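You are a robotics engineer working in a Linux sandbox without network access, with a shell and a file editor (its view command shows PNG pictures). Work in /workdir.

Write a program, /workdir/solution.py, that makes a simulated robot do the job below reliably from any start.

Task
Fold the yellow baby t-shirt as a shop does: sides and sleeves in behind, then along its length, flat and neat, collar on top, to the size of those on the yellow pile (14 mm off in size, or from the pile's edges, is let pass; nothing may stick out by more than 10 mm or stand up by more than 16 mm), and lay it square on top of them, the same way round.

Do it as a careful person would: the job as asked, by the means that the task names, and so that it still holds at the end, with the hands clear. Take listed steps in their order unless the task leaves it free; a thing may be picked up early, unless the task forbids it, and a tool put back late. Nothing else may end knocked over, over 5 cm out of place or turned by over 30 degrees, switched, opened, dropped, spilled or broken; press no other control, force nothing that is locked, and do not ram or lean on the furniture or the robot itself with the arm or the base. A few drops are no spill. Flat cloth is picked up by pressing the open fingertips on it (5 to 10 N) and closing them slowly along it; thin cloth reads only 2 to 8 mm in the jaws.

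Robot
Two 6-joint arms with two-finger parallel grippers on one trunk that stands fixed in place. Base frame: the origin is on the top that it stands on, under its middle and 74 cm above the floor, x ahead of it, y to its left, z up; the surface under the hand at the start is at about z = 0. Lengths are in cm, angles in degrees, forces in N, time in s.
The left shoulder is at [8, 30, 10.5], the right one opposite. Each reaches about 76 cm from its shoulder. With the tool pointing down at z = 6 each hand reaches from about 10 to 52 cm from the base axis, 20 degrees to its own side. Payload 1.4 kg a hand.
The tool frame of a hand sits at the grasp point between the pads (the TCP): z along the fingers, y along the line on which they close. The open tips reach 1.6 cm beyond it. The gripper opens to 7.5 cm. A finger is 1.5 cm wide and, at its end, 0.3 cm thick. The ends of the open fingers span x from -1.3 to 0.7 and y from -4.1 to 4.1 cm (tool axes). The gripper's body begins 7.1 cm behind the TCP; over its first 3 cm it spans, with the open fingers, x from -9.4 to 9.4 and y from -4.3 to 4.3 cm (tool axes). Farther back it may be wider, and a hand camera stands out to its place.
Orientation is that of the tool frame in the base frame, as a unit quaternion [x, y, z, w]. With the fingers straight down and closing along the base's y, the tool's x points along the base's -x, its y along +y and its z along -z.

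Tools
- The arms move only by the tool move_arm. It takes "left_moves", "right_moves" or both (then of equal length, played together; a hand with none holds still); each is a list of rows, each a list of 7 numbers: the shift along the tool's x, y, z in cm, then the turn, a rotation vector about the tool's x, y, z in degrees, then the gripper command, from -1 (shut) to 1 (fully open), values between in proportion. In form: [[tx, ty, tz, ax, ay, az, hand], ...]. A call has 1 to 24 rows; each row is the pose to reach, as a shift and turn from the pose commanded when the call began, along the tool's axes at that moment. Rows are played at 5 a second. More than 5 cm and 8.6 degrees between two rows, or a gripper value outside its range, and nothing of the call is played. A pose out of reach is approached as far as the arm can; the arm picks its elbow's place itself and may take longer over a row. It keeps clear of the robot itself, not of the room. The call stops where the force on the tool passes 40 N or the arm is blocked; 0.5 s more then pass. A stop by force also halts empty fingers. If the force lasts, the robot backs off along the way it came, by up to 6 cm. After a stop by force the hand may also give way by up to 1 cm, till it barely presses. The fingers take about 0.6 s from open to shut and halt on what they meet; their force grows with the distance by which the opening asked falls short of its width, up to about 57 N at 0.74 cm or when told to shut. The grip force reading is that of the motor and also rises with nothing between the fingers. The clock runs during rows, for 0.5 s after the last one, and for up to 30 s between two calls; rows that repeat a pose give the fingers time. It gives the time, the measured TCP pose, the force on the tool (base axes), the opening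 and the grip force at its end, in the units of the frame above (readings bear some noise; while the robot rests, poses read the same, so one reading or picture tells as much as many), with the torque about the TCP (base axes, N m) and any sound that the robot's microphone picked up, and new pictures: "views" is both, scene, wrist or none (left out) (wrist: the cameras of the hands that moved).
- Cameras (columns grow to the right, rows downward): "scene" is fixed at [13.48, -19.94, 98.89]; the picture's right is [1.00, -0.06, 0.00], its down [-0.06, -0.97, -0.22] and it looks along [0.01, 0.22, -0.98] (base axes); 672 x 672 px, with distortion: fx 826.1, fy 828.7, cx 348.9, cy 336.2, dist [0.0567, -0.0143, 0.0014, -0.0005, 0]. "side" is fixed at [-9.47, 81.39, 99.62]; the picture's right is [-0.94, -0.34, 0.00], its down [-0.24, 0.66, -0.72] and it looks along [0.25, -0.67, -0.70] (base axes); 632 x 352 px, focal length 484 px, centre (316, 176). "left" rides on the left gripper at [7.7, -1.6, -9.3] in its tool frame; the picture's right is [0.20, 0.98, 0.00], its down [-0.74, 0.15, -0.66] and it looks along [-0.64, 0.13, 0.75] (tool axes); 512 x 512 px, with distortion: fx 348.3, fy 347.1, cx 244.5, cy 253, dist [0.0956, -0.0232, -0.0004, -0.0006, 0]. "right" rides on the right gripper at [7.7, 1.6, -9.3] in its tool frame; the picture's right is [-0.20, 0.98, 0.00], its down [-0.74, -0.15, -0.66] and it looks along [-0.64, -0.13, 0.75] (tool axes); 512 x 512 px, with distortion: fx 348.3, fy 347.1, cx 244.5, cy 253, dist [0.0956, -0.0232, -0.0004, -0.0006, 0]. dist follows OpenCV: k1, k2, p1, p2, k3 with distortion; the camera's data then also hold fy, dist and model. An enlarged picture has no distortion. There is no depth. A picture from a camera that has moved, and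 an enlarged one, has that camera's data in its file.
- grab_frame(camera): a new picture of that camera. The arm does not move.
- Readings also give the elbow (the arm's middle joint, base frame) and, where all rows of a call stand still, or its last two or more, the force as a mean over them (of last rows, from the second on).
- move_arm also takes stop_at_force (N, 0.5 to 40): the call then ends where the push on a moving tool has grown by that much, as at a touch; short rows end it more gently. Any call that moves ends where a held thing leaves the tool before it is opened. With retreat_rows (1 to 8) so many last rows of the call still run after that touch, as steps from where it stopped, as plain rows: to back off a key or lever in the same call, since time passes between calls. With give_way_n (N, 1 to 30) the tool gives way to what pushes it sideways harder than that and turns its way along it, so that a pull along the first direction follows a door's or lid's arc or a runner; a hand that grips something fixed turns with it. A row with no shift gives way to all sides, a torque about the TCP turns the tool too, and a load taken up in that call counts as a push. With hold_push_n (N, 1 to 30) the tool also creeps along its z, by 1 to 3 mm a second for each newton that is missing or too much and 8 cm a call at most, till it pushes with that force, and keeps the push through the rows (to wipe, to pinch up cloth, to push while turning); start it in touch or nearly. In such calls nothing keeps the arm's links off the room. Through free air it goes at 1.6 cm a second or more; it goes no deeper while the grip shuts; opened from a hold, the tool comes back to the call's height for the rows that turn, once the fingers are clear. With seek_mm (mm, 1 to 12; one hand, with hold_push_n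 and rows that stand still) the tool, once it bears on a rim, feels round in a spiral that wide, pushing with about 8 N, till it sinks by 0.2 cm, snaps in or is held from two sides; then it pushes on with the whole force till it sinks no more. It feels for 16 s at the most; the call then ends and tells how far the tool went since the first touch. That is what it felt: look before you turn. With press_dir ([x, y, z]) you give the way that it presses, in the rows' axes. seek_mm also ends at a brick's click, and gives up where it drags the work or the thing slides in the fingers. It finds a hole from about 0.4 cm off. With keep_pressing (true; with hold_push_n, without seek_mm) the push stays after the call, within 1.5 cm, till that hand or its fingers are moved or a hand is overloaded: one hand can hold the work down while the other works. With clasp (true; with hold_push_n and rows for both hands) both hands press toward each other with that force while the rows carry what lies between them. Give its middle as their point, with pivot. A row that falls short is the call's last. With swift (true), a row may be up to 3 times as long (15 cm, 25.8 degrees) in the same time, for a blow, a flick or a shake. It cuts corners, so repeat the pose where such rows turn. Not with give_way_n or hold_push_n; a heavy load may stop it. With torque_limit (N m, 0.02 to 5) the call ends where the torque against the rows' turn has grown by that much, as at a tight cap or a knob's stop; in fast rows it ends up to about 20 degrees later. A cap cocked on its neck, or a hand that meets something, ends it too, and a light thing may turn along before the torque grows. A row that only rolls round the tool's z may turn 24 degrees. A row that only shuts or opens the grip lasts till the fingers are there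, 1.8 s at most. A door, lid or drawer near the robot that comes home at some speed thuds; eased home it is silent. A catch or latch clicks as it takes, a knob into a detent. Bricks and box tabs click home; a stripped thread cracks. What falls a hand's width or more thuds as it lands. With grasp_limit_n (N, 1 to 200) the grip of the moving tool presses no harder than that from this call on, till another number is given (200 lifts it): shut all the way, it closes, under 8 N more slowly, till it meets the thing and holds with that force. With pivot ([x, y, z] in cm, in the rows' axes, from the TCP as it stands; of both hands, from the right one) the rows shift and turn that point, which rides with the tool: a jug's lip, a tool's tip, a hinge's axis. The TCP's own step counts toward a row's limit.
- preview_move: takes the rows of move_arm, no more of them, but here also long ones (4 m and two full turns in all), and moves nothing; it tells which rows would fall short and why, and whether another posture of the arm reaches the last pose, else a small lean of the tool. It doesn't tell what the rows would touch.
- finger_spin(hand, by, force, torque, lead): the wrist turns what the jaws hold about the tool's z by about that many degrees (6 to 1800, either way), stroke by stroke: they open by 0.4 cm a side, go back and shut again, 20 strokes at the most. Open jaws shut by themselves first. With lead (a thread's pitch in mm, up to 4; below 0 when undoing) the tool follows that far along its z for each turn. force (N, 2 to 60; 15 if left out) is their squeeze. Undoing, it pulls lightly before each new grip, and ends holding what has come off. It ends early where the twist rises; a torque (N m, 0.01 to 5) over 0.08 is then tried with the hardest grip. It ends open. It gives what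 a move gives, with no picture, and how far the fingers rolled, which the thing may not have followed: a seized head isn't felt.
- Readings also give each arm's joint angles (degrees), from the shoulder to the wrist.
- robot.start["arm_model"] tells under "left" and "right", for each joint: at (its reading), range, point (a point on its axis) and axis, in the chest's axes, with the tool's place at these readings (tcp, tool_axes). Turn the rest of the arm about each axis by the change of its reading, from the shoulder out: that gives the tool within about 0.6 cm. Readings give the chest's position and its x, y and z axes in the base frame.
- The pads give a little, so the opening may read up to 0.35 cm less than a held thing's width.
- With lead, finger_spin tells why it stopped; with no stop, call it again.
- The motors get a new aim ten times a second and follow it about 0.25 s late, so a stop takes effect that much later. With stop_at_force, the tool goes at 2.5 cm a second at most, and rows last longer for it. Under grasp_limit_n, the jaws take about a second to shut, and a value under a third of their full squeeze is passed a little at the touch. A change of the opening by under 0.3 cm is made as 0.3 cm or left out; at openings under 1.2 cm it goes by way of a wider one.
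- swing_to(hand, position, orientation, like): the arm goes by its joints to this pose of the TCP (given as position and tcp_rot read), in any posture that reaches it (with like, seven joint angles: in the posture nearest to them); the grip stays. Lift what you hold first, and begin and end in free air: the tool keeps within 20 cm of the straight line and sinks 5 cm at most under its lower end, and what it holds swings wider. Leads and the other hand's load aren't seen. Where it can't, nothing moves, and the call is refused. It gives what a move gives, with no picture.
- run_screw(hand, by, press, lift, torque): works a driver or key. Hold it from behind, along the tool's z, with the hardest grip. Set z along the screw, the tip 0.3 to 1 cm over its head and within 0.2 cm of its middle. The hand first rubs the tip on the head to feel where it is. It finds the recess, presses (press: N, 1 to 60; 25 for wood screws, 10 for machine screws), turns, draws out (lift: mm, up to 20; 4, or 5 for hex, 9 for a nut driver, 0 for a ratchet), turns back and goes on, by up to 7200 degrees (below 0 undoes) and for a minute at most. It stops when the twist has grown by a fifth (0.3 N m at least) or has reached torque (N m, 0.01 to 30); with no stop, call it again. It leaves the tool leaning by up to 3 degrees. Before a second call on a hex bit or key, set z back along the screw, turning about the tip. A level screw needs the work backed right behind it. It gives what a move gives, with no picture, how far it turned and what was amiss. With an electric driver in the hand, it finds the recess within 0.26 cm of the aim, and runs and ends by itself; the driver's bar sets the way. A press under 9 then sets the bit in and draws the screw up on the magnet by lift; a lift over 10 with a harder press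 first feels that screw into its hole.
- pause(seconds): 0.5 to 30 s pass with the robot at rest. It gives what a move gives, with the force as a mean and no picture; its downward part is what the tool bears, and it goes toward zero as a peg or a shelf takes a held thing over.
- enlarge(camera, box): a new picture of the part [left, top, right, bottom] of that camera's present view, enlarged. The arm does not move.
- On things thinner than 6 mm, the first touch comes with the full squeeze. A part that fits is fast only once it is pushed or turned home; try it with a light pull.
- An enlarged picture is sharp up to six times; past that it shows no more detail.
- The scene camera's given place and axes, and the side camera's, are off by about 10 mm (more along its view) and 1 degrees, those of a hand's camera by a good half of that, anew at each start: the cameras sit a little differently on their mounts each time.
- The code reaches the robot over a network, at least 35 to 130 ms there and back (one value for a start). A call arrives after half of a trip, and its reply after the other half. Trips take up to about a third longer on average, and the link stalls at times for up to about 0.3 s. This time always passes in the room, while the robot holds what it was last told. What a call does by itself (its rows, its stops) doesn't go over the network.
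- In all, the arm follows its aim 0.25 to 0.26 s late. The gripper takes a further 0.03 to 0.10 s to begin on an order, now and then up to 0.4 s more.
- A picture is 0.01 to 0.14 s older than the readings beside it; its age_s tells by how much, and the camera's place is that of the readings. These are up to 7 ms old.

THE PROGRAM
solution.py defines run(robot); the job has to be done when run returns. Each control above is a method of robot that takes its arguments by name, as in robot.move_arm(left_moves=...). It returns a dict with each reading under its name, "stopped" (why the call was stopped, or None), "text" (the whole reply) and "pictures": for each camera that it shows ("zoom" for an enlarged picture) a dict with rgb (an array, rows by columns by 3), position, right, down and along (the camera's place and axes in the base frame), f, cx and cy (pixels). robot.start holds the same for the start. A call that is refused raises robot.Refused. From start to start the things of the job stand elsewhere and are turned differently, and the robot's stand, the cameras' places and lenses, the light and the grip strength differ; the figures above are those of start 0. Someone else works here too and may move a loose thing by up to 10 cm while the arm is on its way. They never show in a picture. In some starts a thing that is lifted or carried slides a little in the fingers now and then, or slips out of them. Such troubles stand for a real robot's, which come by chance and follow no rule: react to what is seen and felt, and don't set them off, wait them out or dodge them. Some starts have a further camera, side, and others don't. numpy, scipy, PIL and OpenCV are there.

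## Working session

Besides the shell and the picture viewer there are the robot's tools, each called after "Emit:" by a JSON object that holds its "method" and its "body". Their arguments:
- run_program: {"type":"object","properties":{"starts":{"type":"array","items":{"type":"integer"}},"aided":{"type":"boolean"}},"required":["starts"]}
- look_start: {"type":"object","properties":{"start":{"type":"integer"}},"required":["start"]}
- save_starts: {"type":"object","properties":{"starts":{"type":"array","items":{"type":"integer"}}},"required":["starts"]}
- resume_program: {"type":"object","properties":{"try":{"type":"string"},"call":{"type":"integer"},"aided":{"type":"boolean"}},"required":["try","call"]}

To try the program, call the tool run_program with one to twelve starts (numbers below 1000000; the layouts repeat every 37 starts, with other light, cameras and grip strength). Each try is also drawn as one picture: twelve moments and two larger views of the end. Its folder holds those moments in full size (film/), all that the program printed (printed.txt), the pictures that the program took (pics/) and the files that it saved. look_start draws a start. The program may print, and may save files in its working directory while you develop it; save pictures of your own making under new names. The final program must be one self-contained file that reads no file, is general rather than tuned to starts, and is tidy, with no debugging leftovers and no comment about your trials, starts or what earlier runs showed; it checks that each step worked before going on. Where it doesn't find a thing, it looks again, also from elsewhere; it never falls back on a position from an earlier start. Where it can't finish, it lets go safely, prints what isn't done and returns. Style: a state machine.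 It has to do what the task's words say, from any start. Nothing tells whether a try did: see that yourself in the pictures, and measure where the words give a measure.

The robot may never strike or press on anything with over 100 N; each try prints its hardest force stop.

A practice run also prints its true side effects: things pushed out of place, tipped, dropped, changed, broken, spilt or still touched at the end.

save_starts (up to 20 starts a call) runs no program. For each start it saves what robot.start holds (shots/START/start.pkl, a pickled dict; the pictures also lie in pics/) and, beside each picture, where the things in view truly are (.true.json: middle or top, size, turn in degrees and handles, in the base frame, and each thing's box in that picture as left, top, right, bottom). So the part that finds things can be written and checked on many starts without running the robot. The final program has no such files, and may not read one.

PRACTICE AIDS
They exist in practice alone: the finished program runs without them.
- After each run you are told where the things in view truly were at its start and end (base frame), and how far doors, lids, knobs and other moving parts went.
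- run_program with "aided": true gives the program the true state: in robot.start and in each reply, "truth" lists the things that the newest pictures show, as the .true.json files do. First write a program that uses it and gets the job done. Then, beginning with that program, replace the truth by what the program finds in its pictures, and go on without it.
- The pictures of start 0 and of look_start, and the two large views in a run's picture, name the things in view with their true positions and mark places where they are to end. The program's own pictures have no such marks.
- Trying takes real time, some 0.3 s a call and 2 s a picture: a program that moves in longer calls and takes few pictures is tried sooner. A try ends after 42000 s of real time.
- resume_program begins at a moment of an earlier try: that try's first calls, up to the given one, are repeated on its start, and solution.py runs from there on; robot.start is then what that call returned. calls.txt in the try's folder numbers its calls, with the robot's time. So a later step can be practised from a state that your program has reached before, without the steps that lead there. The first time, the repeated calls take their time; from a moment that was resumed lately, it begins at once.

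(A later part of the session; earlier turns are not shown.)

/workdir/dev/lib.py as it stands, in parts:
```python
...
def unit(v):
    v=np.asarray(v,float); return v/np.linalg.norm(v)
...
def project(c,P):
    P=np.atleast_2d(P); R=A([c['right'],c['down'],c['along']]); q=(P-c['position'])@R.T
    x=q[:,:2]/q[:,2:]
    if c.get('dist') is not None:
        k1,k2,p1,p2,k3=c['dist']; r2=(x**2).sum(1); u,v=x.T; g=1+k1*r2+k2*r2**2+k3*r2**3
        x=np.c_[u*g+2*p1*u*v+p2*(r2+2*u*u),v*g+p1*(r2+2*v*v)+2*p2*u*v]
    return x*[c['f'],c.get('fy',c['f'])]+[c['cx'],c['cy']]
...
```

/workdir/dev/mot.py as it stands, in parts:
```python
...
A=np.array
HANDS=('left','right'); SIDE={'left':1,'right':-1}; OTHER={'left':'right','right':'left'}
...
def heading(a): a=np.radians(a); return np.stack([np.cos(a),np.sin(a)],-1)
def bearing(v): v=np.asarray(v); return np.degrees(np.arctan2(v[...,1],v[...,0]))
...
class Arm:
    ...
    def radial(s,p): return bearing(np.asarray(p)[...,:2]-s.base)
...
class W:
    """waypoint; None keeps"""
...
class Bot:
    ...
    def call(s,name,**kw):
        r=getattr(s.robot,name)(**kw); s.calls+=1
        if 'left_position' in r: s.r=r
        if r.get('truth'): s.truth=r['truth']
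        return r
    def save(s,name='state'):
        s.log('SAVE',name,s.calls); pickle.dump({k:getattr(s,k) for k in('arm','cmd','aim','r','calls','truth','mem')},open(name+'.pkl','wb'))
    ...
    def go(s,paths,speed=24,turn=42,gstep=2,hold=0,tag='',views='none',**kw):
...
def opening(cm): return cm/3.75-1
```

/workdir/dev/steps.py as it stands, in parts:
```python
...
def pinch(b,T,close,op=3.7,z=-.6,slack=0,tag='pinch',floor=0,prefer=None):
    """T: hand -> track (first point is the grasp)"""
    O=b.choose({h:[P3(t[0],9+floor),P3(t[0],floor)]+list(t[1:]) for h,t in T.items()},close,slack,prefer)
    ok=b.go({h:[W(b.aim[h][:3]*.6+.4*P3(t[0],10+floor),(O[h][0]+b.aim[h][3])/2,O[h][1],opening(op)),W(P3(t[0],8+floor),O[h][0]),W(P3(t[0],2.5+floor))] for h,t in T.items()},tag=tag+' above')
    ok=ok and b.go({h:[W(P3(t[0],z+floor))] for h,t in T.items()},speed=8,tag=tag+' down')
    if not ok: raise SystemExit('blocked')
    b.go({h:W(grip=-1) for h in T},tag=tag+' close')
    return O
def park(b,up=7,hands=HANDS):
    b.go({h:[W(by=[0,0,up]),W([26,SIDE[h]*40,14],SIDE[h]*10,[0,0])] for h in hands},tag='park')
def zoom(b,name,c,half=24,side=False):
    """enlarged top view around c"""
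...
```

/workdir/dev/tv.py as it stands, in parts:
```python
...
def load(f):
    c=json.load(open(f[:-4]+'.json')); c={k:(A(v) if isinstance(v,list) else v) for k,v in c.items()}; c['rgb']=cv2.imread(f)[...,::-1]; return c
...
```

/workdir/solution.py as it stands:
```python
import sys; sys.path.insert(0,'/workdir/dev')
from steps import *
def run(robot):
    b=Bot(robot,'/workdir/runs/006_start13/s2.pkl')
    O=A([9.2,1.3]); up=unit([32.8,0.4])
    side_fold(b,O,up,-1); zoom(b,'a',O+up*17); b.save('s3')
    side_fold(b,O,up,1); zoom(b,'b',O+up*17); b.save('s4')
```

```bash
cd /workdir && cat dev/steps.py && cat dev/lib.py && cat dev/grid.py dev/tv.py && cat runs/006_start13/solution.py; ls runs
```

```text
from mot import *
REF=[[21.0, 5.8, 0.2], [18.4, 2.6, 0.2], [28.9, -4.2, 0.2], [13.4, -1.0, 1.2],[16.7, 9.4, 0.3]]
def setup(b):
    sh=b.shirt(); T,th=rigid2(REF,sh['own_corners']+[sh['neck']])
    pile=max([x for x in b.things() if x['name'].startswith('folded')],key=lambda x:x['centre'][2])
    d=1 if abs(th)>90 else -1
    py=pile['centre'][1]
    b.mem.update(d=d,pile=pile,yc=min(0,py-33) if d>0 else max(0,py+33),xh=11 if d>0 else 46)
    return T,th
def pinch(b,T,close,op=3.7,z=-.6,slack=0,tag='pinch',floor=0,prefer=None):
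    """T: hand -> track (first point is the grasp)"""
    O=b.choose({h:[P3(t[0],9+floor),P3(t[0],floor)]+list(t[1:]) for h,t in T.items()},close,slack,prefer)
    ok=b.go({h:[W(b.aim[h][:3]*.6+.4*P3(t[0],10+floor),(O[h][0]+b.aim[h][3])/2,O[h][1],opening(op)),W(P3(t[0],8+floor),O[h][0]),W(P3(t[0],2.5+floor))] for h,t in T.items()},tag=tag+' above')
    ok=ok and b.go({h:[W(P3(t[0],z+floor))] for h,t in T.items()},speed=8,tag=tag+' down')
    if not ok: raise SystemExit('blocked')
    b.go({h:W(grip=-1) for h in T},tag=tag+' close')
    return O
def park(b,up=7,hands=HANDS):
    b.go({h:[W(by=[0,0,up]),W([26,SIDE[h]*40,14],SIDE[h]*10,[0,0])] for h in hands},tag='park')
def zoom(b,name,c,half=24,side=False):
    """enlarged top view around c"""
    if 'cam' not in b.mem: b.mem['cam']={k:v for k,v in b.call('grab_frame',camera='scene')['pictures']['scene'].items() if k!='rgb'}
    u=project(b.mem['cam'],A([[c[0]+i*half,c[1]+j*half,0] for i in(-1,1) for j in(-1,1)])); m=project(b.mem['cam'],P3(c,0))[0]; r=min(330,np.linalg.norm(u[0]-u[1])*.58)
    m=np.clip(m,r,672-r)
    p=b.call('enlarge',camera='scene',box=[int(v) for v in(*(m-r),*(m+r))])['pictures']['zoom']
    from tv import grid
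    x,y,res=(c[0]-half,c[0]+half),(c[1]-half,c[1]+half),300/half
    cv2.imwrite(name+'.jpg',grid(topview(p,0,x,y,res),x,y,res)[...,::-1])
    x=b.shirt() if b.truth else None
    if x: b.log('   truth',name,{k:x[k] for k in('centre','top_z','own_corners','neck','lies_open','corners') if k in x})

def side_fold(b,O,up,s,line=8.0,hem=(12.2,1.8),sl=(14.8,27.5),zr=1.6,op=2.5):
    lat=A([-up[1],up[0]]); lat*=np.sign(lat[1])*s
    T=[]
    for l,u in(hem,sl):
        r=l-line; c=O+lat*line+up*u
        T.append([P3(c+lat*r*np.cos(a),.4+r*.75*np.sin(a)+(zr-.4)*a/np.pi) for a in np.radians([0,45,90,135,180])])
    close={h:bearing(lat) for h in HANDS}; best=[]
    for k in(0,1):
        t={'left':T[k],'right':T[1-k]}; b.choose(t,close,15); best.append((b.cost,k,t))
    t=min(best)[2]
    pinch(b,t,close,slack=15,tag='side')
    b.go({h:[W(p) for p in t[h][1:]] for h in t},speed=14,tag='fold')
    b.go({h:W(grip=opening(op)) for h in t},tag='open'); park(b)
import numpy as np, cv2, time, pickle, os
from scipy.spatial.transform import Rotation as Rot, Slerp
A=np.array
HANDS=('left','right')
def unit(v):
    v=np.asarray(v,float); return v/np.linalg.norm(v)
DOWN=Rot.from_quat([0,1,0,0])
def orient(yaw=0,lean=0,lean_dir=None):
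    """fingers down, camera side away from direction yaw; fingers lean toward lean_dir"""
    if lean_dir is None: lean_dir=yaw
    a=np.radians(lean_dir)
    return Rot.from_rotvec(np.radians(lean)*A([np.sin(a),-np.cos(a),0]))*Rot.from_euler('z',yaw,degrees=True)*DOWN
class Kin:
    def __init__(s,m,chest):
        idx=[0,1,3,4,5,6]; s.idx=idx
        s.at=np.radians(A(m['at'])[idx]); s.rng=np.radians(A(m['range'])[idx])
        s.pt=A(m['point'])[idx]+chest; s.ax=A(m['axis'])[idx]; s.ax/=np.linalg.norm(s.ax,axis=1)[:,None]
        s.tcp=A(m['tcp'])+chest; s.R=Rot.from_matrix(A(m['tool_axes']).T).as_matrix()
    def fk(s,q):
        R=np.eye(3);t=np.zeros(3);P=[];X=[]
        for i in range(6):
            p=R@s.pt[i]+t;a=R@s.ax[i];P.append(p);X.append(a)
            Q=cv2.Rodrigues(a*(q[i]-s.at[i]))[0]
            R=Q@R;t=Q@(t-p)+p
        return R@s.tcp+t,R@s.R,A(P),A(X)
    def ik(s,pos,rot,q=None,it=40):
        R=rot.as_matrix(); q=s.at.copy() if q is None else q.copy()
        for _ in range(it):
            p,Rc,P,X=s.fk(q)
            e=np.r_[pos-p,20*cv2.Rodrigues(R@Rc.T)[0].ravel()]
            if np.abs(e).max()<.01: break
            J=np.vstack([np.cross(X,p-P).T,20*X.T])
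            d=np.linalg.solve(J.T@J+.5*np.eye(6),J.T@e)
            q=q+d*min(1,.4/np.abs(d).max())
        margin=np.degrees(min((q-s.rng[:,0]).min(),(s.rng[:,1]-q).min()))
        return q,(margin if np.abs(e).max()<.05 else -99)
def project(c,P):
    P=np.atleast_2d(P); R=A([c['right'],c['down'],c['along']]); q=(P-c['position'])@R.T
    x=q[:,:2]/q[:,2:]
    if c.get('dist') is not None:
        k1,k2,p1,p2,k3=c['dist']; r2=(x**2).sum(1); u,v=x.T; g=1+k1*r2+k2*r2**2+k3*r2**3
        x=np.c_[u*g+2*p1*u*v+p2*(r2+2*u*u),v*g+p1*(r2+2*v*v)+2*p2*u*v]
    return x*[c['f'],c.get('fy',c['f'])]+[c['cx'],c['cy']]
def topview(c,z=0,x=(-5,65),y=(-45,45),res=10):
    X,Y=np.meshgrid(x[1]-np.arange(int((x[1]-x[0])*res))/res,y[1]-np.arange(int((y[1]-y[0])*res))/res,indexing='ij')
    u=project(c,np.c_[X.ravel(),Y.ravel(),np.full(X.size,z)]).astype(np.float32).reshape(*X.shape,2)
    return cv2.remap(np.ascontiguousarray(c['rgb']),u[...,0],u[...,1],cv2.INTER_CUBIC)
class Bot:
    def __init__(s,robot,state=None):
        s.robot=robot; s.r=robot.start; s.t0=time.time(); s.start=int(os.getcwd().split('start')[-1].split('_')[0]) if 'start' in os.getcwd() else -1
        if state: s.__dict__.update(pickle.load(open(state,'rb'))); return
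        s.kin={h:Kin(s.r['arm_model'][h],A(s.r['chest position'])) for h in HANDS}
        s.cmd={h:s.pose(h) for h in HANDS}; s.grip={h:1. for h in HANDS}
    def save(s,name='state.pkl'):
        pickle.dump({k:getattr(s,k) for k in('kin','cmd','grip','r')},open(name,'wb'))
    def pose(s,h): return A(s.r[h+'_position']),Rot.from_quat(s.r[h+'_tcp_rot'])
    def joints(s,h): return np.radians(A(s.r[h+'_joint angles'])[[0,1,3,4,5,6]])
    def shirt(s):
        t=s.r.get('truth') or []
        if isinstance(t,dict): t=t['things']
        return next((x for x in t if x['name'].startswith('yellow')),None)
    def show(s,tag=''):
        o=f"{tag} t={s.r['time_s']} w={time.time()-s.t0:.0f}"
        for h in HANDS:
            p,R=s.pose(h); o+=f" | {h[0]} {p} d={np.round(p-s.cmd[h][0],1)} o={s.r[h+'_opening']}"
        print(o, s.r['stopped'] or '')
        for l in s.r['text'].split('\n'):
            if 'reach' in l or 'left the' in l or 'sound' in l: print('   !!',l)
    def go(s,speed=15,turn=35,hold=0,tag='',**kw):
        """left/right = list of (pos,rot,grip) waypoints (None keeps)"""
        paths={h:kw.pop(h) for h in HANDS if h in kw}
        paths={h:(p if isinstance(p,list) else [p]) for h,p in paths.items()}
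        cur={h:(*s.cmd[h],s.grip[h]) for h in paths}; rows={h:[] for h in paths}
        for i in range(max(map(len,paths.values()))):
            nxt={}
            for h,p in paths.items():
                w=list(p[min(i,len(p)-1)])+[None,None]
                nxt[h]=(cur[h][0] if w[0] is None else A(w[0],float),cur[h][1] if w[1] is None else w[1],cur[h][2] if w[2] is None else w[2])
            n=max(max(np.linalg.norm(nxt[h][0]-cur[h][0])/(speed/5),np.degrees((nxt[h][1]*cur[h][1].inv()).magnitude())/(turn/5),abs(nxt[h][2]-cur[h][2])/kw.get('gstep',2)) for h in paths)
            n=max(1,int(np.ceil(n-1e-6)))
            for h in paths:
                rv=(nxt[h][1]*cur[h][1].inv()).as_rotvec()
                for k in range(1,n+1):
                    f=k/n; rows[h].append((cur[h][0]*(1-f)+nxt[h][0]*f,Rot.from_rotvec(rv*f)*cur[h][1],cur[h][2]*(1-f)+nxt[h][2]*f))
            cur=nxt
        kw.pop('gstep',None)
        for h in paths: rows[h]+=[rows[h][-1]]*hold
        N=len(next(iter(rows.values())))
        views=kw.pop('views','none')
        for a in range(0,N,24):
            args={}
            for h in paths:
                p0,R0=s.cmd[h]
                args[h+'_moves']=[[*map(float,R0.inv().apply(p-p0)),*map(float,(R0.inv()*R).as_rotvec(degrees=True)),float(np.clip(g,-1,1))] for p,R,g in rows[h][a:a+24]]
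            s.r=s.robot.move_arm(**args,**kw,views=views if a+24>=N else 'none')
            for h in paths:
                p,R,g=rows[h][a:a+24][-1]; s.cmd[h]=(p,R); s.grip[h]=g
            if s.r['stopped'] or 'out of reach' in s.r['text']:
                s.show(tag+' STOP')
                for h in paths: s.cmd[h]=s.pose(h)
                return False
        s.show(tag); return True
    def swing(s,h,pos,rot):
        s.r=s.robot.swing_to(hand=h,position=[float(v) for v in pos],orientation=[float(v) for v in rot.as_quat()]); s.cmd[h]=(A(pos,float),rot); s.show('swing')
    def snap(s,name,cams=('scene','side')):
        ims=[]
        for c in cams:
            try: r=s.robot.grab_frame(camera=c)
            except s.robot.Refused: continue
            p=r['pictures'][c]
            im=topview(p,res=8) if c=='scene' else p['rgb']
            ims.append(cv2.resize(im,(im.shape[1]*560//im.shape[0],560)))
            t=r.get('truth')
            if t and c=='scene':
                t=t['things'] if isinstance(t,dict) else t
                for x in t:
                    if x['name'].startswith('yellow'): print('   truth',name,{k:x[k] for k in('centre','top_z','own_corners','neck','lies_open') if k in x})
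        cv2.imwrite(name+'.jpg',np.hstack(ims)[...,::-1])

def rigid2(a,b):
    a,b=A(a)[:,:2],A(b)[:,:2]; ca,cb=a.mean(0),b.mean(0); H=(a-ca).T@(b-cb)
    th=np.arctan2(H[0,1]-H[1,0],H[0,0]+H[1,1]); R=A([[np.cos(th),-np.sin(th)],[np.sin(th),np.cos(th)]])
    return (lambda p:R@(A(p)[:2]-ca)+cb),np.degrees(th)
def wrap(a): return (a+180)%360-180
BASE={'left':A([6,30.]),'right':A([6,-30.])}
def radial(h,p): d=A(p)[:2]-BASE[h]; return np.degrees(np.arctan2(d[1],d[0]))
def P3(p,z): return A([p[0],p[1],z],float)
def leaned(h,p,yaw,extra=0):
    return orient(yaw,np.clip((p[2]-11)*2.2,0,80)+extra,radial(h,p))
import sys,cv2,numpy as np,glob
# grid.py RUN name1 name2 ... : one tile per start and name
import os
runs=sorted(glob.glob(f'/workdir/runs/{sys.argv[1]}*'),key=lambda r:int(r.split('start')[-1].split('_')[0])); names=sys.argv[2:]
T=[]
for r in runs:
    for n in names:
        f=f'{r}/{n}.jpg'
        im=cv2.imread(f) if os.path.exists(f) else np.zeros((560,700,3),np.uint8)
        cv2.putText(im,r.split('start')[-1]+n,(5,35),0,1.2,(0,0,255),3); T.append(im)
H=max(i.shape[0] for i in T);Wd=max(i.shape[1] for i in T)
T=[np.pad(i,((0,H-i.shape[0]),(0,Wd-i.shape[1]),(0,0))) for i in T]
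best=min([c for c in range(1,len(T)+1) if c%len(names)==0 or len(runs)==1],key=lambda c:max(c*Wd/1.3,-(-len(T)//c)*H))
T+=[0*T[0]]*(-len(T)%best)
im=np.vstack([np.hstack(T[i:i+best]) for i in range(0,len(T),best)])
s=min(1,float(os.environ.get('W',1500))/im.shape[1],float(os.environ.get('W',1500))*.8/im.shape[0]); cv2.imwrite('/workdir/tmp/a.jpg',cv2.resize(im,None,fx=s,fy=s,interpolation=cv2.INTER_AREA))
import sys,cv2,numpy as np,glob,json
sys.path.insert(0,'/workdir/dev')
from lib import *
def load(f):
    c=json.load(open(f[:-4]+'.json')); c={k:(A(v) if isinstance(v,list) else v) for k,v in c.items()}; c['rgb']=cv2.imread(f)[...,::-1]; return c
def grid(im,x,y,res):
    im=im.copy()
    for X in range(int(np.ceil(x[0]/10))*10,int(x[1]),10):
        cv2.putText(im,str(X),(0,int((x[1]-X)*res)),0,.4,(255,255,255),1)
        for Y in range(int(np.ceil(y[0]/10))*10,int(y[1]),10):
            cv2.drawMarker(im,(int((y[1]-Y)*res),int((x[1]-X)*res)),(0,0,255),0,6)
            cv2.putText(im,str(Y),(int((y[1]-Y)*res),10),0,.4,(255,255,255),1)
    return im
if __name__=='__main__':
    ims=[]
    for r in sys.argv[1:]:
        f=sorted(glob.glob(f'/workdir/runs/{r}/pics/*scene.png'))[-1]
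        x,y,res=(0,50),(-20,35),14
        ims.append(grid(topview(load(f),0,x,y,res),x,y,res))
    cv2.imwrite('/workdir/tmp/a.jpg',np.hstack(ims)[...,::-1])
import sys; sys.path.insert(0,'/workdir/dev')
from steps import *
def run(robot):
    b=Bot(robot); pass1(b); b.snap('a'); b.save('s1')
    d,xh=b.mem['d'],b.mem['xh']; sh=b.shirt(); C=A(sh['own_corners'])[:,:2]; neck=A(sh['neck'][:2])
    hem=sorted(C[:2],key=lambda p:-p[1]); lat=unit(hem[0]-hem[1]); up=A([lat[1],-lat[0]])*d
    if b.start in (0,2,16,3,10,13):
        G={h:(hem[i]+up*1.6-SIDE[h]*lat*1.0,bearing(lat)) for i,h in enumerate(HANDS)}
        pinch(b,G)
        yaw={h:0 for h in HANDS}
        xt=xh+d*33
        b.go(seq({h:W(by=[d*3,0,9]) for h in HANDS},pair(b,xh+d*22,24,30,yaw=yaw),pair(b,xt,24,36),pair(b,xt-d*6,24,24),pair(b,xh,24,3.2)),tag='lay')
    else:
        G={h:(neck+up*5.0+SIDE[h]*lat*14.2,bearing(-up+SIDE[h]*lat)) for i,h in enumerate(HANDS)}
        pinch(b,G)
        b.go(seq({h:W(by=[d*1,0,6]) for h in HANDS},pair(b,xh+d*24,28,18),pair(b,xh+d*30,28,3.2)),tag='lay')
    b.go({h:W(grip=0) for h in HANDS},tag='open'); park(b); b.snap('b'); b.save('s2')
003_start0
004_start0
005_start0
005_start10
005_start14
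005_start2
005_start3
005_start4
006_start0
006_start10
006_start13
006_start14
006_start16
006_start17
006_start2
006_start20
006_start21
006_start23
006_start26
006_start3
007_start26
007_start33
008_start13
009_start26
009_start33
```

Emit:
{"method": "resume_program", "body": {"try": "006_start13", "call": 16, "aided": true}}

```text
start 13: the program ran to its end; ended at 57 s after 15 calls; force stops 0; side effects: none; picture: runs/010_start13/film.png
truly, at the start (base frame, cm): yellow baby t-shirt middle [27.5, 9.8, 1.7], its own corners (two of the hem, then the upper outer ends) [[25.1, 6.2, 0.2], [28.9, 7.9, 0.2], [22.5, 18.7, 0.2], [35.0, 8.9, 1.2]], the middle of its top edge [27.3, 1.1, 0.3], 35% lying open; aloe sample pack middle [34.5, -39.5, 1.2], turned 94.0 degrees; rose sample pack middle [25.0, -39.5, 1.2], turned 85.0 degrees; folded baby t-shirt middle [28.4, 50.5, 5.0], turned 76.0 degrees; folded baby t-shirt middle [28.4, 52.1, 3.0], turned 77.0 degrees; folded baby t-shirt middle [27.8, 51.7, 1.0], turned 74.0 degrees; camomile sample pack middle [15.5, -39.5, 1.2], turned 92.0 degrees; teal sample box inner wall middle [25.0, -53.2, 0.2], turned to -0.0 degrees (shut 90.0, open 0.0); teal sample box wall top middle [25.0, -55.9, 0.2], turned to -0.0 degrees (shut 90.0, open 0.0); teal sample box front wall middle [25.0, -58.7, 0.2], turned to -0.0 degrees (shut 90.0, open 0.0); teal sample box right front ear middle [12.4, -58.6, 0.2], turned to -0.0 degrees (shut 90.0, open 0.0); teal sample box middle [25.0, -69.8, 0.2], turned -180.0 degrees
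truly, at the end (base frame, cm): yellow baby t-shirt middle [26.5, 1.8, 0.8], its own corners (two of the hem, then the upper outer ends) [[9.8, -2.3, 1.6], [8.6, 8.8, 1.7], [35.7, 6.4, 2.7], [35.1, -2.7, 2.3]], the middle of its top edge [42.2, 1.2, 0.2], 55% lying open; rose sample pack middle [25.0, -39.5, 1.2], turned 85.0 degrees; folded baby t-shirt middle [28.4, 50.5, 5.0], turned 76.0 degrees; aloe sample pack middle [34.5, -39.5, 1.2], turned 94.0 degrees; folded baby t-shirt middle [28.4, 52.1, 3.0], turned 77.0 degrees; camomile sample pack middle [15.5, -39.5, 1.2], turned 92.0 degrees; folded baby t-shirt middle [27.8, 51.7, 1.0], turned 74.0 degrees; teal sample box inner wall middle [25.0, -53.2, 0.2], turned to -0.0 degrees (shut 90.0, open 0.0); teal sample box wall top middle [25.0, -55.9, 0.2], turned to -0.0 degrees (shut 90.0, open 0.0); teal sample box front wall middle [25.0, -58.7, 0.2], turned to -0.0 degrees (shut 90.0, open 0.0); teal sample box left front ear middle [37.6, -58.6, 0.2], turned to -0.0 degrees (shut 90.0, open 0.0); teal sample box middle [25.0, -69.8, 0.2], turned -180.0 degrees; teal sample box left side middle [37.6, -69.8, 0.2], turned to 0.0 degrees (shut 90.0, open 0.0)
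truly, parts that move: teal sample box inner wall turns from 90 (shut) to 0 (open) degrees: -0 at the start, -0 to -0 on the way, -0 at the end; teal sample box wall top turns from 90 (shut) to 0 (open) degrees: -0 at the start, -0 to -0 on the way, -0 at the end; teal sample box front wall turns from 90 (shut) to 0 (open) degrees: -0 at the start, -0 to -0 on the way, -0 at the end; teal sample box right front ear turns from 90 (shut) to 0 (open) degrees: -0 at the start, -0 to -0 on the way, -0 at the end; teal sample box left front ear turns from 90 (shut) to 0 (open) degrees: -0 at the start, -0 to -0 on the way, -0 at the end; teal sample box left side turns from 90 (shut) to 0 (open) degrees: 0 at the start, 0 to 0 on the way, 0 at the end; teal sample box back wall turns from 90 (shut) to 0 (open) degrees: -0 at the start, -0 to -0 on the way, -0 at the end; teal sample box left back ear turns from 90 (shut) to 0 (open) degrees: 0 at the start, 0 to 0 on the way, 0 at the end
```

```bash
cd /workdir && cat runs/010_start13/log.txt; W=1300 python3 dev/grid.py 010 a b
```

```text
choose 1.0 [0. 0.] 1.0 [10.  0.] gaps 1.6 18.1 3.4 cost 0.6
choose 1.0 [10.  0.] 1.0 [-10.  -0.] gaps 16.2 2.4 2.3 cost 2.3
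choose 16.0 [0. 0.] 1.0 [10.  0.] gaps 3.0 18.0 2.2 cost 1.3
side above #17 t=35.8 w=3 | l [ 11.1 -11.1   2.8] d=[-0.1 -0.2  0.3] o=3.76 | r [ 36.9 -12.9   2.8] d=[0.  0.3 0.3] o=3.72 
side down #18 t=36.9 w=9 | l [ 10.9 -11.2   0.9] d=[-0.3 -0.4  1.5] o=3.76 | r [ 36.9 -12.9   0.4] d=[0.  0.3 1. ] o=3.7 
side close #19 t=37.9 w=17 | l [ 10.9 -11.2   0.9] d=[-0.3 -0.3  1.5] o=0.15 | r [ 37.1 -12.7   0.4] d=[0.2 0.4 1. ] o=0.2 
fold #20 t=40.3 w=34 | l [10.8 -2.6  1.7] d=[-0.2 -0.1  0.1] o=0.15 | r [36.7  0.4  1.9] d=[ 0.  -0.1  0.3] o=0.2 
open #21 t=41.3 w=40 | l [10.8 -2.5  1.6] d=[-0.2 -0.1  0. ] o=2.46 | r [36.7  0.4  1.7] d=[ 0.  -0.   0.1] o=2.49 
park #22 t=44.3 w=47 | l [25.8 40.2 14.1] d=[-0.2  0.2  0.1] o=2.46 | r [ 26.  -40.3  14.1] d=[-0.  -0.3  0.1] o=2.49 
   truth a {'centre': [26.5, 2.3, 0.7], 'top_z': 3.4, 'own_corners': [[9.9, -3.5, 1.7], [8.8, 11.4, 0.4], [31.2, 16.2, 0.1], [34.9, -3.6, 2.6]], 'neck': [42.1, 0.3, 0.2], 'lies_open': 0.7, 'corners': [[42.4, -5.7, 0.4], [38.4, 13.4, 0.9], [8.5, 11.6, 1.2], [9.1, -7.4, 1.0]]}
SAVE s3 24
choose -14.0 [10. -2.] 16.0 [19.  5.] gaps 1.4 14.1 3.2 cost 4.2
choose 1.0 [10.  0.] 1.0 [-10.  -0.] gaps 16.5 1.9 2.3 cost 0.8
choose 1.0 [10.  0.] 1.0 [-10.  -0.] gaps 16.4 1.8 2.3 cost 0.8
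side above #25 t=48.4 w=53 | l [36.4 16.4  2.8] d=[-0.1 -0.   0.3] o=3.65 | r [10.8 13.6  2.8] d=[-0.   0.1  0.3] o=3.78 
side down #26 t=49.5 w=59 | l [36.4 16.3  0.2] d=[-0.1 -0.1  0.8] o=3.65 | r [10.8 13.6  1.2] d=[-0.1  0.1  1.8] o=3.81 
side close #27 t=50.8 w=67 | l [36.6 16.2  0.2] d=[ 0.1 -0.3  0.8] o=0.15 | r [10.7 13.4  1.2] d=[-0.1 -0.1  1.8] o=0.0 
fold #28 t=53.0 w=81 | l [36.7  2.9  1.9] d=[-0.   0.1  0.3] o=0.15 | r [10.7  5.1  1.5] d=[-0.2 -0.1 -0.1] o=0.0 
open #29 t=54.1 w=88 | l [36.8  3.   1.8] d=[0.1 0.2 0.2] o=2.46 | r [10.9  4.9  1.5] d=[-0.1 -0.2 -0.1] o=2.51 
park #30 t=57.1 w=97 | l [25.8 40.1 14.1] d=[-0.2  0.1  0.1] o=2.46 | r [ 26.1 -40.   14. ] d=[ 0.1  0.  -0. ] o=2.51 
   truth b {'centre': [26.5, 1.8, 0.8], 'top_z': 3.4, 'own_corners': [[9.8, -2.3, 1.6], [8.6, 8.8, 1.7], [35.7, 6.4, 2.7], [35.1, -2.7, 2.3]], 'neck': [42.2, 1.2, 0.2], 'lies_open': 0.55, 'corners': [[42.0, 7.2, 0.5], [8.9, 10.7, 1.1], [9.0, -6.2, 1.0], [42.4, -4.8, 0.4]]}
SAVE s4 31
```

View /workdir/tmp/a.jpg

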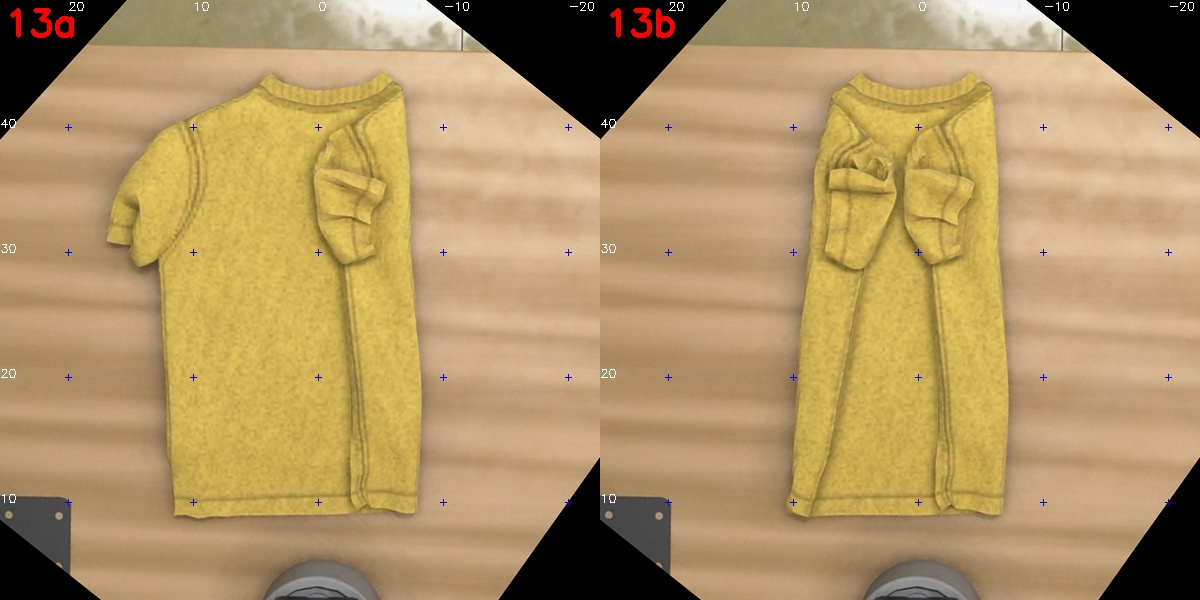

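```bash
cd /workdir && python3 - <<'E'
import pickle,sys
sys.path.insert(0,'dev')
import mot
s=pickle.load(open('runs/010_start13/s4.pkl','rb'))
t=s['truth']; t=t['things'] if isinstance(t,dict) else t
print([x for x in t if x['name'].startswith('yellow')]); print([x for x in t if x['name'].startswith('folded')][0])
print(s['r']['text'][:1500])
E
grep -h truth runs/006_start13/log.txt runs/006_start2/log.txt
python3 - <<'E'
import json,glob
for s in (20,26,27,33,17,23,28,0,13,2):
    P={}
    for f in glob.glob(f'/workdir/shots/{s}/pics/*.true.json'):
        t=json.load(open(f)); t=t['things'] if isinstance(t,dict) else t
        for x in t:
            if x['name'].startswith('folded') and x['centre'][2]>4: P['pile']=(x['centre'],x.get('yaw',x.get('turn')))
            if x['name'].startswith('yellow'): P['heap']=x['centre']
    print(s,P)
E
```

```text
[{'name': 'yellow baby t-shirt', 'centre': [26.5, 1.8, 0.8], 'corners': [[42.0, 7.2, 0.5], [8.9, 10.7, 1.1], [9.0, -6.2, 1.0], [42.4, -4.8, 0.4]], 'top_z': 3.4, 'own_corners': [[9.8, -2.3, 1.6], [8.6, 8.8, 1.7], [35.7, 6.4, 2.7], [35.1, -2.7, 2.3]], 'lies_open': 0.55, 'neck': [42.2, 1.2, 0.2]}]
{'name': 'folded baby t-shirt', 'centre': [28.4, 50.5, 5.0], 'size': [16.3, 17.8, 2.0], 'yaw': 76.0, 'tilt': 0, 'foot_top_z': [4.0, 6.0]}
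time_s: 57.1
left_position: [25.78, 40.04, 15.67]
left_tcp_rot: [-0.089, 0.996, 0.004, -0.001]
left_force: [-5.1, -2.9, -4.6]
left_moment: [-0.02, -0.09, -0.01]
left_opening: 2.46
left_gripper_force: 0.0
left_joint angles: [-23.9, -1.4, 0.0, 98.8, 82.6, 90.5, -13.7]
left_elbow: [7.19, 30.49, 36.89]
right_position: [26.08, -39.95, 15.57]
right_tcp_rot: [0.086, 0.996, -0.003, 0.0]
right_force: [-3.8, 0.8, -3.6]
right_moment: [-0.08, -0.06, -0.09]
right_opening: 2.51
right_gripper_force: 0.0
right_joint angles: [-23.5, -1.0, 0.0, 98.6, 82.3, 90.3, -13.6]
right_elbow: [7.4, -30.59, 36.9]
left joints allow a turn about the tool's z of: [110.0, -140.0]
right joints allow a turn about the tool's z of: [140.0, -110.0]
chest position: [0.01, 0.0, 10.51]
chest axes: [[1.0, 0.0, 0.0], [0.0, 1.0, 0.0], [0.0, 0.0, 1.0]]
   truth a {'centre': [26.7, -1.4, 0.7], 'top_z': 3.0, 'own_corners': [[13.0, -13.5, 0.2], [15.2, 10.9, 0.2], [31.8, 16.3, 0.8], [31.8, -16.4, 0.1]], 'neck': [22.6, -1.9, 0.6], 'lies_open': 0.61}
   truth b {'centre': [26.5, 1.6, 0.6], 'top_z': 3.1, 'own_corners': [[9.5, -11.1, 0.2], [9.2, 12.0, 0.2], [31.1, 16.5, 0.1], [32.2, -12.3, 0.1]], 'neck': [42.0, 1.7, 0.2], 'lies_open': 0.89}
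   truth a {'centre': [30.8, 3.8, 0.8], 'top_z': 2.8, 'own_corners': [[45.1, 15.3, 0.4], [41.1, -7.5, 0.2], [24.5, -13.7, 0.5], [24.7, 19.9, 0.1]], 'neck': [35.0, 3.8, 0.6], 'lies_open': 0.61}
   truth b {'centre': [31.2, -1.4, 0.5], 'top_z': 2.8, 'own_corners': [[48.3, 11.9, 0.2], [47.4, -9.6, 0.2], [25.9, -15.1, 0.5], [24.6, 12.2, 0.1]], 'neck': [15.7, -2.2, 0.2], 'lies_open': 0.89}
20 {'heap': [20.2, 13.7, 1.7], 'pile': ([23.5, -17.6, 5.0], -109.0)}
26 {'heap': [17.4, -3.2, 1.7], 'pile': ([27.4, -26.9, 5.0], -111.0)}
27 {'heap': [17.8, 2.9, 1.7], 'pile': ([31.0, -23.9, 5.0], -124.0)}
33 {'heap': [19.8, -1.3, 1.7], 'pile': ([30.9, -31.1, 5.0], -118.0)}
17 {'heap': [17.0, -0.8, 1.7], 'pile': ([31.4, -22.9, 5.0], -54.0)}
23 {'heap': [20.3, 1.3, 1.7], 'pile': ([24.9, 32.3, 5.0], 100.0)}
28 {'heap': [16.7, 2.3, 1.7], 'pile': ([25.1, 26.4, 5.0], 75.0)}
0 {'heap': [20.5, 1.5, 1.7], 'pile': ([22.5, -26.2, 5.0], -89.0)}
13 {'heap': [27.5, 9.8, 1.7], 'pile': ([28.4, 50.5, 5.0], 76.0)}
2 {'heap': [17.6, 3.3, 1.7], 'pile': ([23.2, -32.2, 5.0], -67.0)}
```

```bash
cd /workdir && cat >> dev/steps.py <<'E'

def variant():
    import fcntl
    with open('/workdir/tmp/queue','r+') as f:
        fcntl.flock(f,fcntl.LOCK_EX); L=f.read().split('\n'); f.seek(0); f.truncate(); f.write('\n'.join(L[1:]))
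    print('variant',L[0]); return eval('dict('+L[0]+')')
def sideview(b,name,c,half=15):
    if 'side' not in b.mem: b.mem['side']={k:v for k,v in b.call('grab_frame',camera='side')['pictures']['side'].items() if k!='rgb'}
    cam=b.mem['side']; m=project(cam,A(c,float))[0]; r=half*cam['f']/np.linalg.norm(A(c)-cam['position'])
    p=b.call('enlarge',camera='side',box=[int(v) for v in(*(m-r),*(m+r))])['pictures']['zoom']
    cv2.imwrite(name+'.jpg',cv2.resize(p['rgb'],(600,600))[...,::-1])
def low_view(b,name,h,c,az=None,dist=19,z=7):
    az=b.arm[h].radial(c) if az is None else az
    p=P3(A(c[:2])-dist*heading(az),z+c[2])
    b.go({h:[W(p+[0,0,4],az,heading(az)*10,1),W(p,az,heading(az)*15)]},tag='view',views='wrist')
    cv2.imwrite(name+'.jpg',cv2.resize(b.r['pictures'][h]['rgb'],(600,600))[...,::-1])
def length_fold(b,O,up,u0,u1,lat0=5.5,lat1=None,close=0,zr=2.6,op=2.5,hgt=.75,zp=-.6):
    lat=A([-up[1],up[0]]); lat*=np.sign(lat[1]); r=(u0-u1)/2; lat1=lat1 or lat0
    t={h:[P3(O+SIDE[h]*lat*(lat0+(lat1-lat0)*a/np.pi)+up*(u1+r+r*np.cos(a)),.4+abs(r)*hgt*np.sin(a)+(zr-.4)*a/np.pi) for a in np.radians([0,30,60,90,120,150,180])] for h in HANDS}
    pinch(b,t,{h:bearing(lat)+close*SIDE[h] for h in HANDS},slack=15,tag='length',z=zp)
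    b.go({h:[W(p) for p in t[h][1:]] for h in t},speed=16,tag='fold')
    b.go({h:W(grip=opening(op)) for h in t},tag='open'); park(b)
E
cat > solution.py <<'E'
import sys; sys.path.insert(0,'/workdir/dev')
from steps import *
def run(robot):
    v=variant(); b=Bot(robot,'/workdir/runs/010_start13/s4.pkl')
    O=A([9.0,1.6]); up=unit([33,-.4])
    length_fold(b,O,up,**v); c=O+up*(8 if v['u0']>17 else 25); zoom(b,'a',c,16); b.save('s5')
    low_view(b,'b','left',P3(c,1))
E
printf 'u0=31,u1=2.5,lat0=5.3\nu0=1.8,u1=31,lat0=6\n' > tmp/queue
```

```text
(no output)
```

Emit:
{"method": "resume_program", "body": {"try": "010_start13", "call": 31, "aided": true}}

```text
start 13: the program ran to its end; ended at 73 s after 8 calls; force stops 0; side effects: none; picture: runs/011_start13/film.png
truly, at the start (base frame, cm): yellow baby t-shirt middle [27.5, 9.8, 1.7], its own corners (two of the hem, then the upper outer ends) [[25.1, 6.2, 0.2], [28.9, 7.9, 0.2], [22.5, 18.7, 0.2], [35.0, 8.9, 1.2]], the middle of its top edge [27.3, 1.1, 0.3], 35% lying open; aloe sample pack middle [34.5, -39.5, 1.2], turned 94.0 degrees; rose sample pack middle [25.0, -39.5, 1.2], turned 85.0 degrees; folded baby t-shirt middle [28.4, 50.5, 5.0], turned 76.0 degrees; folded baby t-shirt middle [28.4, 52.1, 3.0], turned 77.0 degrees; folded baby t-shirt middle [27.8, 51.7, 1.0], turned 74.0 degrees; camomile sample pack middle [15.5, -39.5, 1.2], turned 92.0 degrees; teal sample box inner wall middle [25.0, -53.2, 0.2], turned to -0.0 degrees (shut 90.0, open 0.0); teal sample box wall top middle [25.0, -55.9, 0.2], turned to -0.0 degrees (shut 90.0, open 0.0); teal sample box front wall middle [25.0, -58.7, 0.2], turned to -0.0 degrees (shut 90.0, open 0.0); teal sample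 box right front ear middle [12.4, -58.6, 0.2], turned to -0.0 degrees (shut 90.0, open 0.0); teal sample box middle [25.0, -69.8, 0.2], turned -180.0 degrees
truly, at the end (base frame, cm): yellow baby t-shirt middle [12.2, 2.1, 1.6], its own corners (two of the hem, then the upper outer ends) [[11.0, -2.6, 1.2], [9.6, 13.1, 1.3], [5.9, 2.3, 0.1], [4.9, -2.8, 1.3]], the middle of its top edge [13.5, 1.2, 2.0], 27% lying open; rose sample pack middle [25.0, -39.5, 1.2], turned 85.0 degrees; aloe sample pack middle [34.5, -39.5, 1.2], turned 94.0 degrees; camomile sample pack middle [15.5, -39.5, 1.2], turned 92.0 degrees; teal sample box inner wall middle [25.0, -53.2, 0.2], turned to -0.0 degrees (shut 90.0, open 0.0); teal sample box wall top middle [25.0, -55.9, 0.2], turned to -0.0 degrees (shut 90.0, open 0.0); teal sample box front wall middle [25.0, -58.7, 0.2], turned to -0.0 degrees (shut 90.0, open 0.0); teal sample box left front ear middle [37.6, -58.6, 0.2], turned to -0.0 degrees (shut 90.0, open 0.0); teal sample box middle [25.0, -69.8, 0.2], turned -180.0 degrees; teal sample box left side middle [37.6, -69.8, 0.2], turned to 0.0 degrees (shut 90.0, open 0.0); folded baby t-shirt middle [28.4, 50.5, 5.0], turned 76.0 degrees; folded baby t-shirt middle [27.8, 51.7, 1.0], turned 74.0 degrees; folded baby t-shirt middle [28.4, 52.1, 3.0], turned 77.0 degrees; teal sample box back wall middle [25.0, -81.0, 0.2], turned to -0.0 degrees (shut 90.0, open 0.0)
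truly, parts that move: teal sample box inner wall turns from 90 (shut) to 0 (open) degrees: -0 at the start, -0 to -0 on the way, -0 at the end; teal sample box wall top turns from 90 (shut) to 0 (open) degrees: -0 at the start, -0 to -0 on the way, -0 at the end; teal sample box front wall turns from 90 (shut) to 0 (open) degrees: -0 at the start, -0 to -0 on the way, -0 at the end; teal sample box right front ear turns from 90 (shut) to 0 (open) degrees: -0 at the start, -0 to -0 on the way, -0 at the end; teal sample box left front ear turns from 90 (shut) to 0 (open) degrees: -0 at the start, -0 to -0 on the way, -0 at the end; teal sample box left side turns from 90 (shut) to 0 (open) degrees: 0 at the start, 0 to 0 on the way, 0 at the end; teal sample box back wall turns from 90 (shut) to 0 (open) degrees: -0 at the start, -0 to -0 on the way, -0 at the end; teal sample box left back ear turns from 90 (shut) to 0 (open) degrees: 0 at the start, 0 to 0 on the way, 0 at the end
variant u0=31,u1=2.5,lat0=5.3
!! view STOP left  (row 11: the arm would meet the robot's body; short by 1.8 cm and 2.0 degrees)
STOP view None
```

Emit:
{"method": "resume_program", "body": {"try": "010_start13", "call": 31, "aided": true}}

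```text
start 13: the program ran to its end; ended at 76 s after 8 calls; force stops 0; side effects: none; picture: runs/012_start13/film.png
truly, at the start (base frame, cm): yellow baby t-shirt middle [27.5, 9.8, 1.7], its own corners (two of the hem, then the upper outer ends) [[25.1, 6.2, 0.2], [28.9, 7.9, 0.2], [22.5, 18.7, 0.2], [35.0, 8.9, 1.2]], the middle of its top edge [27.3, 1.1, 0.3], 35% lying open; aloe sample pack middle [34.5, -39.5, 1.2], turned 94.0 degrees; rose sample pack middle [25.0, -39.5, 1.2], turned 85.0 degrees; folded baby t-shirt middle [28.4, 50.5, 5.0], turned 76.0 degrees; folded baby t-shirt middle [28.4, 52.1, 3.0], turned 77.0 degrees; folded baby t-shirt middle [27.8, 51.7, 1.0], turned 74.0 degrees; camomile sample pack middle [15.5, -39.5, 1.2], turned 92.0 degrees; teal sample box inner wall middle [25.0, -53.2, 0.2], turned to -0.0 degrees (shut 90.0, open 0.0); teal sample box wall top middle [25.0, -55.9, 0.2], turned to -0.0 degrees (shut 90.0, open 0.0); teal sample box front wall middle [25.0, -58.7, 0.2], turned to -0.0 degrees (shut 90.0, open 0.0); teal sample box right front ear middle [12.4, -58.6, 0.2], turned to -0.0 degrees (shut 90.0, open 0.0); teal sample box middle [25.0, -69.8, 0.2], turned -180.0 degrees
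truly, at the end (base frame, cm): yellow baby t-shirt middle [26.2, 1.3, 0.8], its own corners (two of the hem, then the upper outer ends) [[10.1, -2.2, 1.2], [8.3, 6.1, 1.7], [35.3, 6.3, 2.7], [34.7, -2.9, 2.3]], the middle of its top edge [41.8, 1.0, 0.2], 53% lying open; rose sample pack middle [25.0, -39.5, 1.2], turned 85.0 degrees; aloe sample pack middle [34.5, -39.5, 1.2], turned 94.0 degrees; camomile sample pack middle [15.5, -39.5, 1.2], turned 92.0 degrees; teal sample box inner wall middle [25.0, -53.2, 0.2], turned to -0.0 degrees (shut 90.0, open 0.0); teal sample box wall top middle [25.0, -55.9, 0.2], turned to -0.0 degrees (shut 90.0, open 0.0); teal sample box front wall middle [25.0, -58.7, 0.2], turned to -0.0 degrees (shut 90.0, open 0.0); teal sample box left front ear middle [37.6, -58.6, 0.2], turned to -0.0 degrees (shut 90.0, open 0.0); teal sample box middle [25.0, -69.8, 0.2], turned -180.0 degrees; teal sample box left side middle [37.6, -69.8, 0.2], turned to 0.0 degrees (shut 90.0, open 0.0); folded baby t-shirt middle [28.4, 50.5, 5.0], turned 76.0 degrees; folded baby t-shirt middle [27.8, 51.7, 1.0], turned 74.0 degrees; folded baby t-shirt middle [28.4, 52.1, 3.0], turned 77.0 degrees
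truly, parts that move: teal sample box inner wall turns from 90 (shut) to 0 (open) degrees: -0 at the start, -0 to -0 on the way, -0 at the end; teal sample box wall top turns from 90 (shut) to 0 (open) degrees: -0 at the start, -0 to -0 on the way, -0 at the end; teal sample box front wall turns from 90 (shut) to 0 (open) degrees: -0 at the start, -0 to -0 on the way, -0 at the end; teal sample box right front ear turns from 90 (shut) to 0 (open) degrees: -0 at the start, -0 to -0 on the way, -0 at the end; teal sample box left front ear turns from 90 (shut) to 0 (open) degrees: -0 at the start, -0 to -0 on the way, -0 at the end; teal sample box left side turns from 90 (shut) to 0 (open) degrees: 0 at the start, 0 to 0 on the way, 0 at the end
variant u0=1.8,u1=31,lat0=6
!! fold STOP stopp (left hand): the held thing left the tool; the commanded pose is now the measured one
STOP fold stopped in row 4 (left hand): the held thing left the tool; the commanded pose is now the measured one
```

```bash
cd /workdir && cat runs/01[12]_start13/log.txt | cut -c1-230; W=1100 python3 dev/grid.py '01[12]' a b
```

```text
choose -16.0 [29. -8.] -1.0 [-10.   0.] gaps 2.4 3.3 1.3 cost 8.7
length above #32 t=60.5 w=3 | l [40.1  6.3  2.7] d=[ 0.  -0.2  0.2] o=3.65 | r [39.7 -4.2  2.5] d=[-0.2 -0.1  0. ] o=3.7 
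length down #33 t=61.5 w=7 | l [40.6  6.1  0.3] d=[ 0.5 -0.5  0.9] o=3.65 | r [39.9 -4.   0.5] d=[-0.   0.1  1.1] o=3.7 
length close #34 t=62.5 w=15 | l [40.7  5.8  0.4] d=[ 0.6 -0.7  1. ] o=0.4 | r [39.9 -3.7  0.6] d=[-0.   0.4  1.2] o=0.33 
fold #35 t=66.3 w=60 | l [11.7  6.   3.1] d=[ 0.1 -0.9  0.5] o=0.4 | r [11.6 -3.1  2.9] d=[0.2 0.7 0.3] o=0.33 
open #36 t=67.4 w=80 | l [11.7  6.2  3. ] d=[ 0.1 -0.6  0.4] o=2.49 | r [11.5 -3.4  2.8] d=[0.1 0.4 0.2] o=2.53 
park #37 t=70.3 w=110 | l [25.8 39.8 13.9] d=[-0.2 -0.2 -0.1] o=2.49 | r [ 25.9 -40.1  14. ] d=[-0.1 -0.1  0. ] o=2.53 
   truth a {'centre': [12.2, 2.1, 1.6], 'top_z': 5.3, 'own_corners': [[11.0, -2.6, 1.2], [9.6, 13.1, 1.3], [5.9, 2.3, 0.1], [4.9, -2.8, 1.3]], 'neck': [13.5, 1.2, 2.0], 'lies_open': 0.27, 'corners': [[19.6, 10.7, 1.6], [9.6, 13.1,
SAVE s5 38
view STOP #39 t=73.3 w=115 | l [10.1 19.1  9.9] d=[-0.1 -0.1  1.9] o=7.46 | r [ 25.9 -40.1  14. ] d=[-0.1 -0.1  0. ] o=2.53 
   !! left hand out of reach, approached as far as the arm can: row 11 (row 11: the arm would meet the robot's body; short by 1.8 cm and 2.0 degrees)
choose -16.0 [10. -3.] -16.0 [-19.   5.] gaps 2.9 4.9 2.1 cost 2.9
length above #32 t=60.4 w=6 | l [10.8  7.3  2.7] d=[-0.1 -0.3  0.2] o=3.65 | r [10.7 -4.4  2.6] d=[0.  0.  0.1] o=3.7 
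length down #33 t=61.4 w=17 | l [10.7  7.4  0.7] d=[-0.1 -0.2  1.3] o=3.65 | r [10.4 -3.7  1.1] d=[-0.4  0.7  1.7] o=3.7 
length close #34 t=67.1 w=107 | l [10.8  7.6  0.6] d=[-0.   0.   1.2] o=0.0 | r [10.5 -3.2  1.1] d=[-0.3  1.2  1.7] o=0.31 
fold STOP #35 t=68.8 w=138 | l [13.7  7.6  6.9] d=[-26.3   0.3   4.3] o=0.0 | r [13.5 -4.2  7. ] d=[-26.4   0.6   4.4] o=0.31 stopped in row 4 (left hand): the held thing left the tool; the commanded pose is now the measured one
   !! stopped in row 4 (left hand): the held thing left the tool; the commanded pose is now the measured one
open #36 t=70.3 w=162 | l [13.7  7.6  6.9] d=[-0.  0.  0.] o=2.51 | r [13.5 -4.2  7. ] d=[ 0. -0.  0.] o=2.51 
park #37 t=73.1 w=166 | l [25.5 39.8 13.8] d=[-0.5 -0.2 -0.2] o=2.51 | r [ 25.8 -40.   14.1] d=[-0.2 -0.   0.1] o=2.51 
   truth a {'centre': [26.2, 1.3, 0.8], 'top_z': 3.4, 'own_corners': [[10.1, -2.2, 1.2], [8.3, 6.1, 1.7], [35.3, 6.3, 2.7], [34.7, -2.9, 2.3]], 'neck': [41.8, 1.0, 0.2], 'lies_open': 0.53, 'corners': [[42.0, -5.0, 0.4], [41.1, 7.6
SAVE s5 38
view #39 t=75.5 w=170 | l [20.8 14.9  8. ] d=[ 0.1 -0.  -0. ] o=7.48 | r [ 25.8 -40.   14.1] d=[-0.2  0.   0.1] o=2.51 
```

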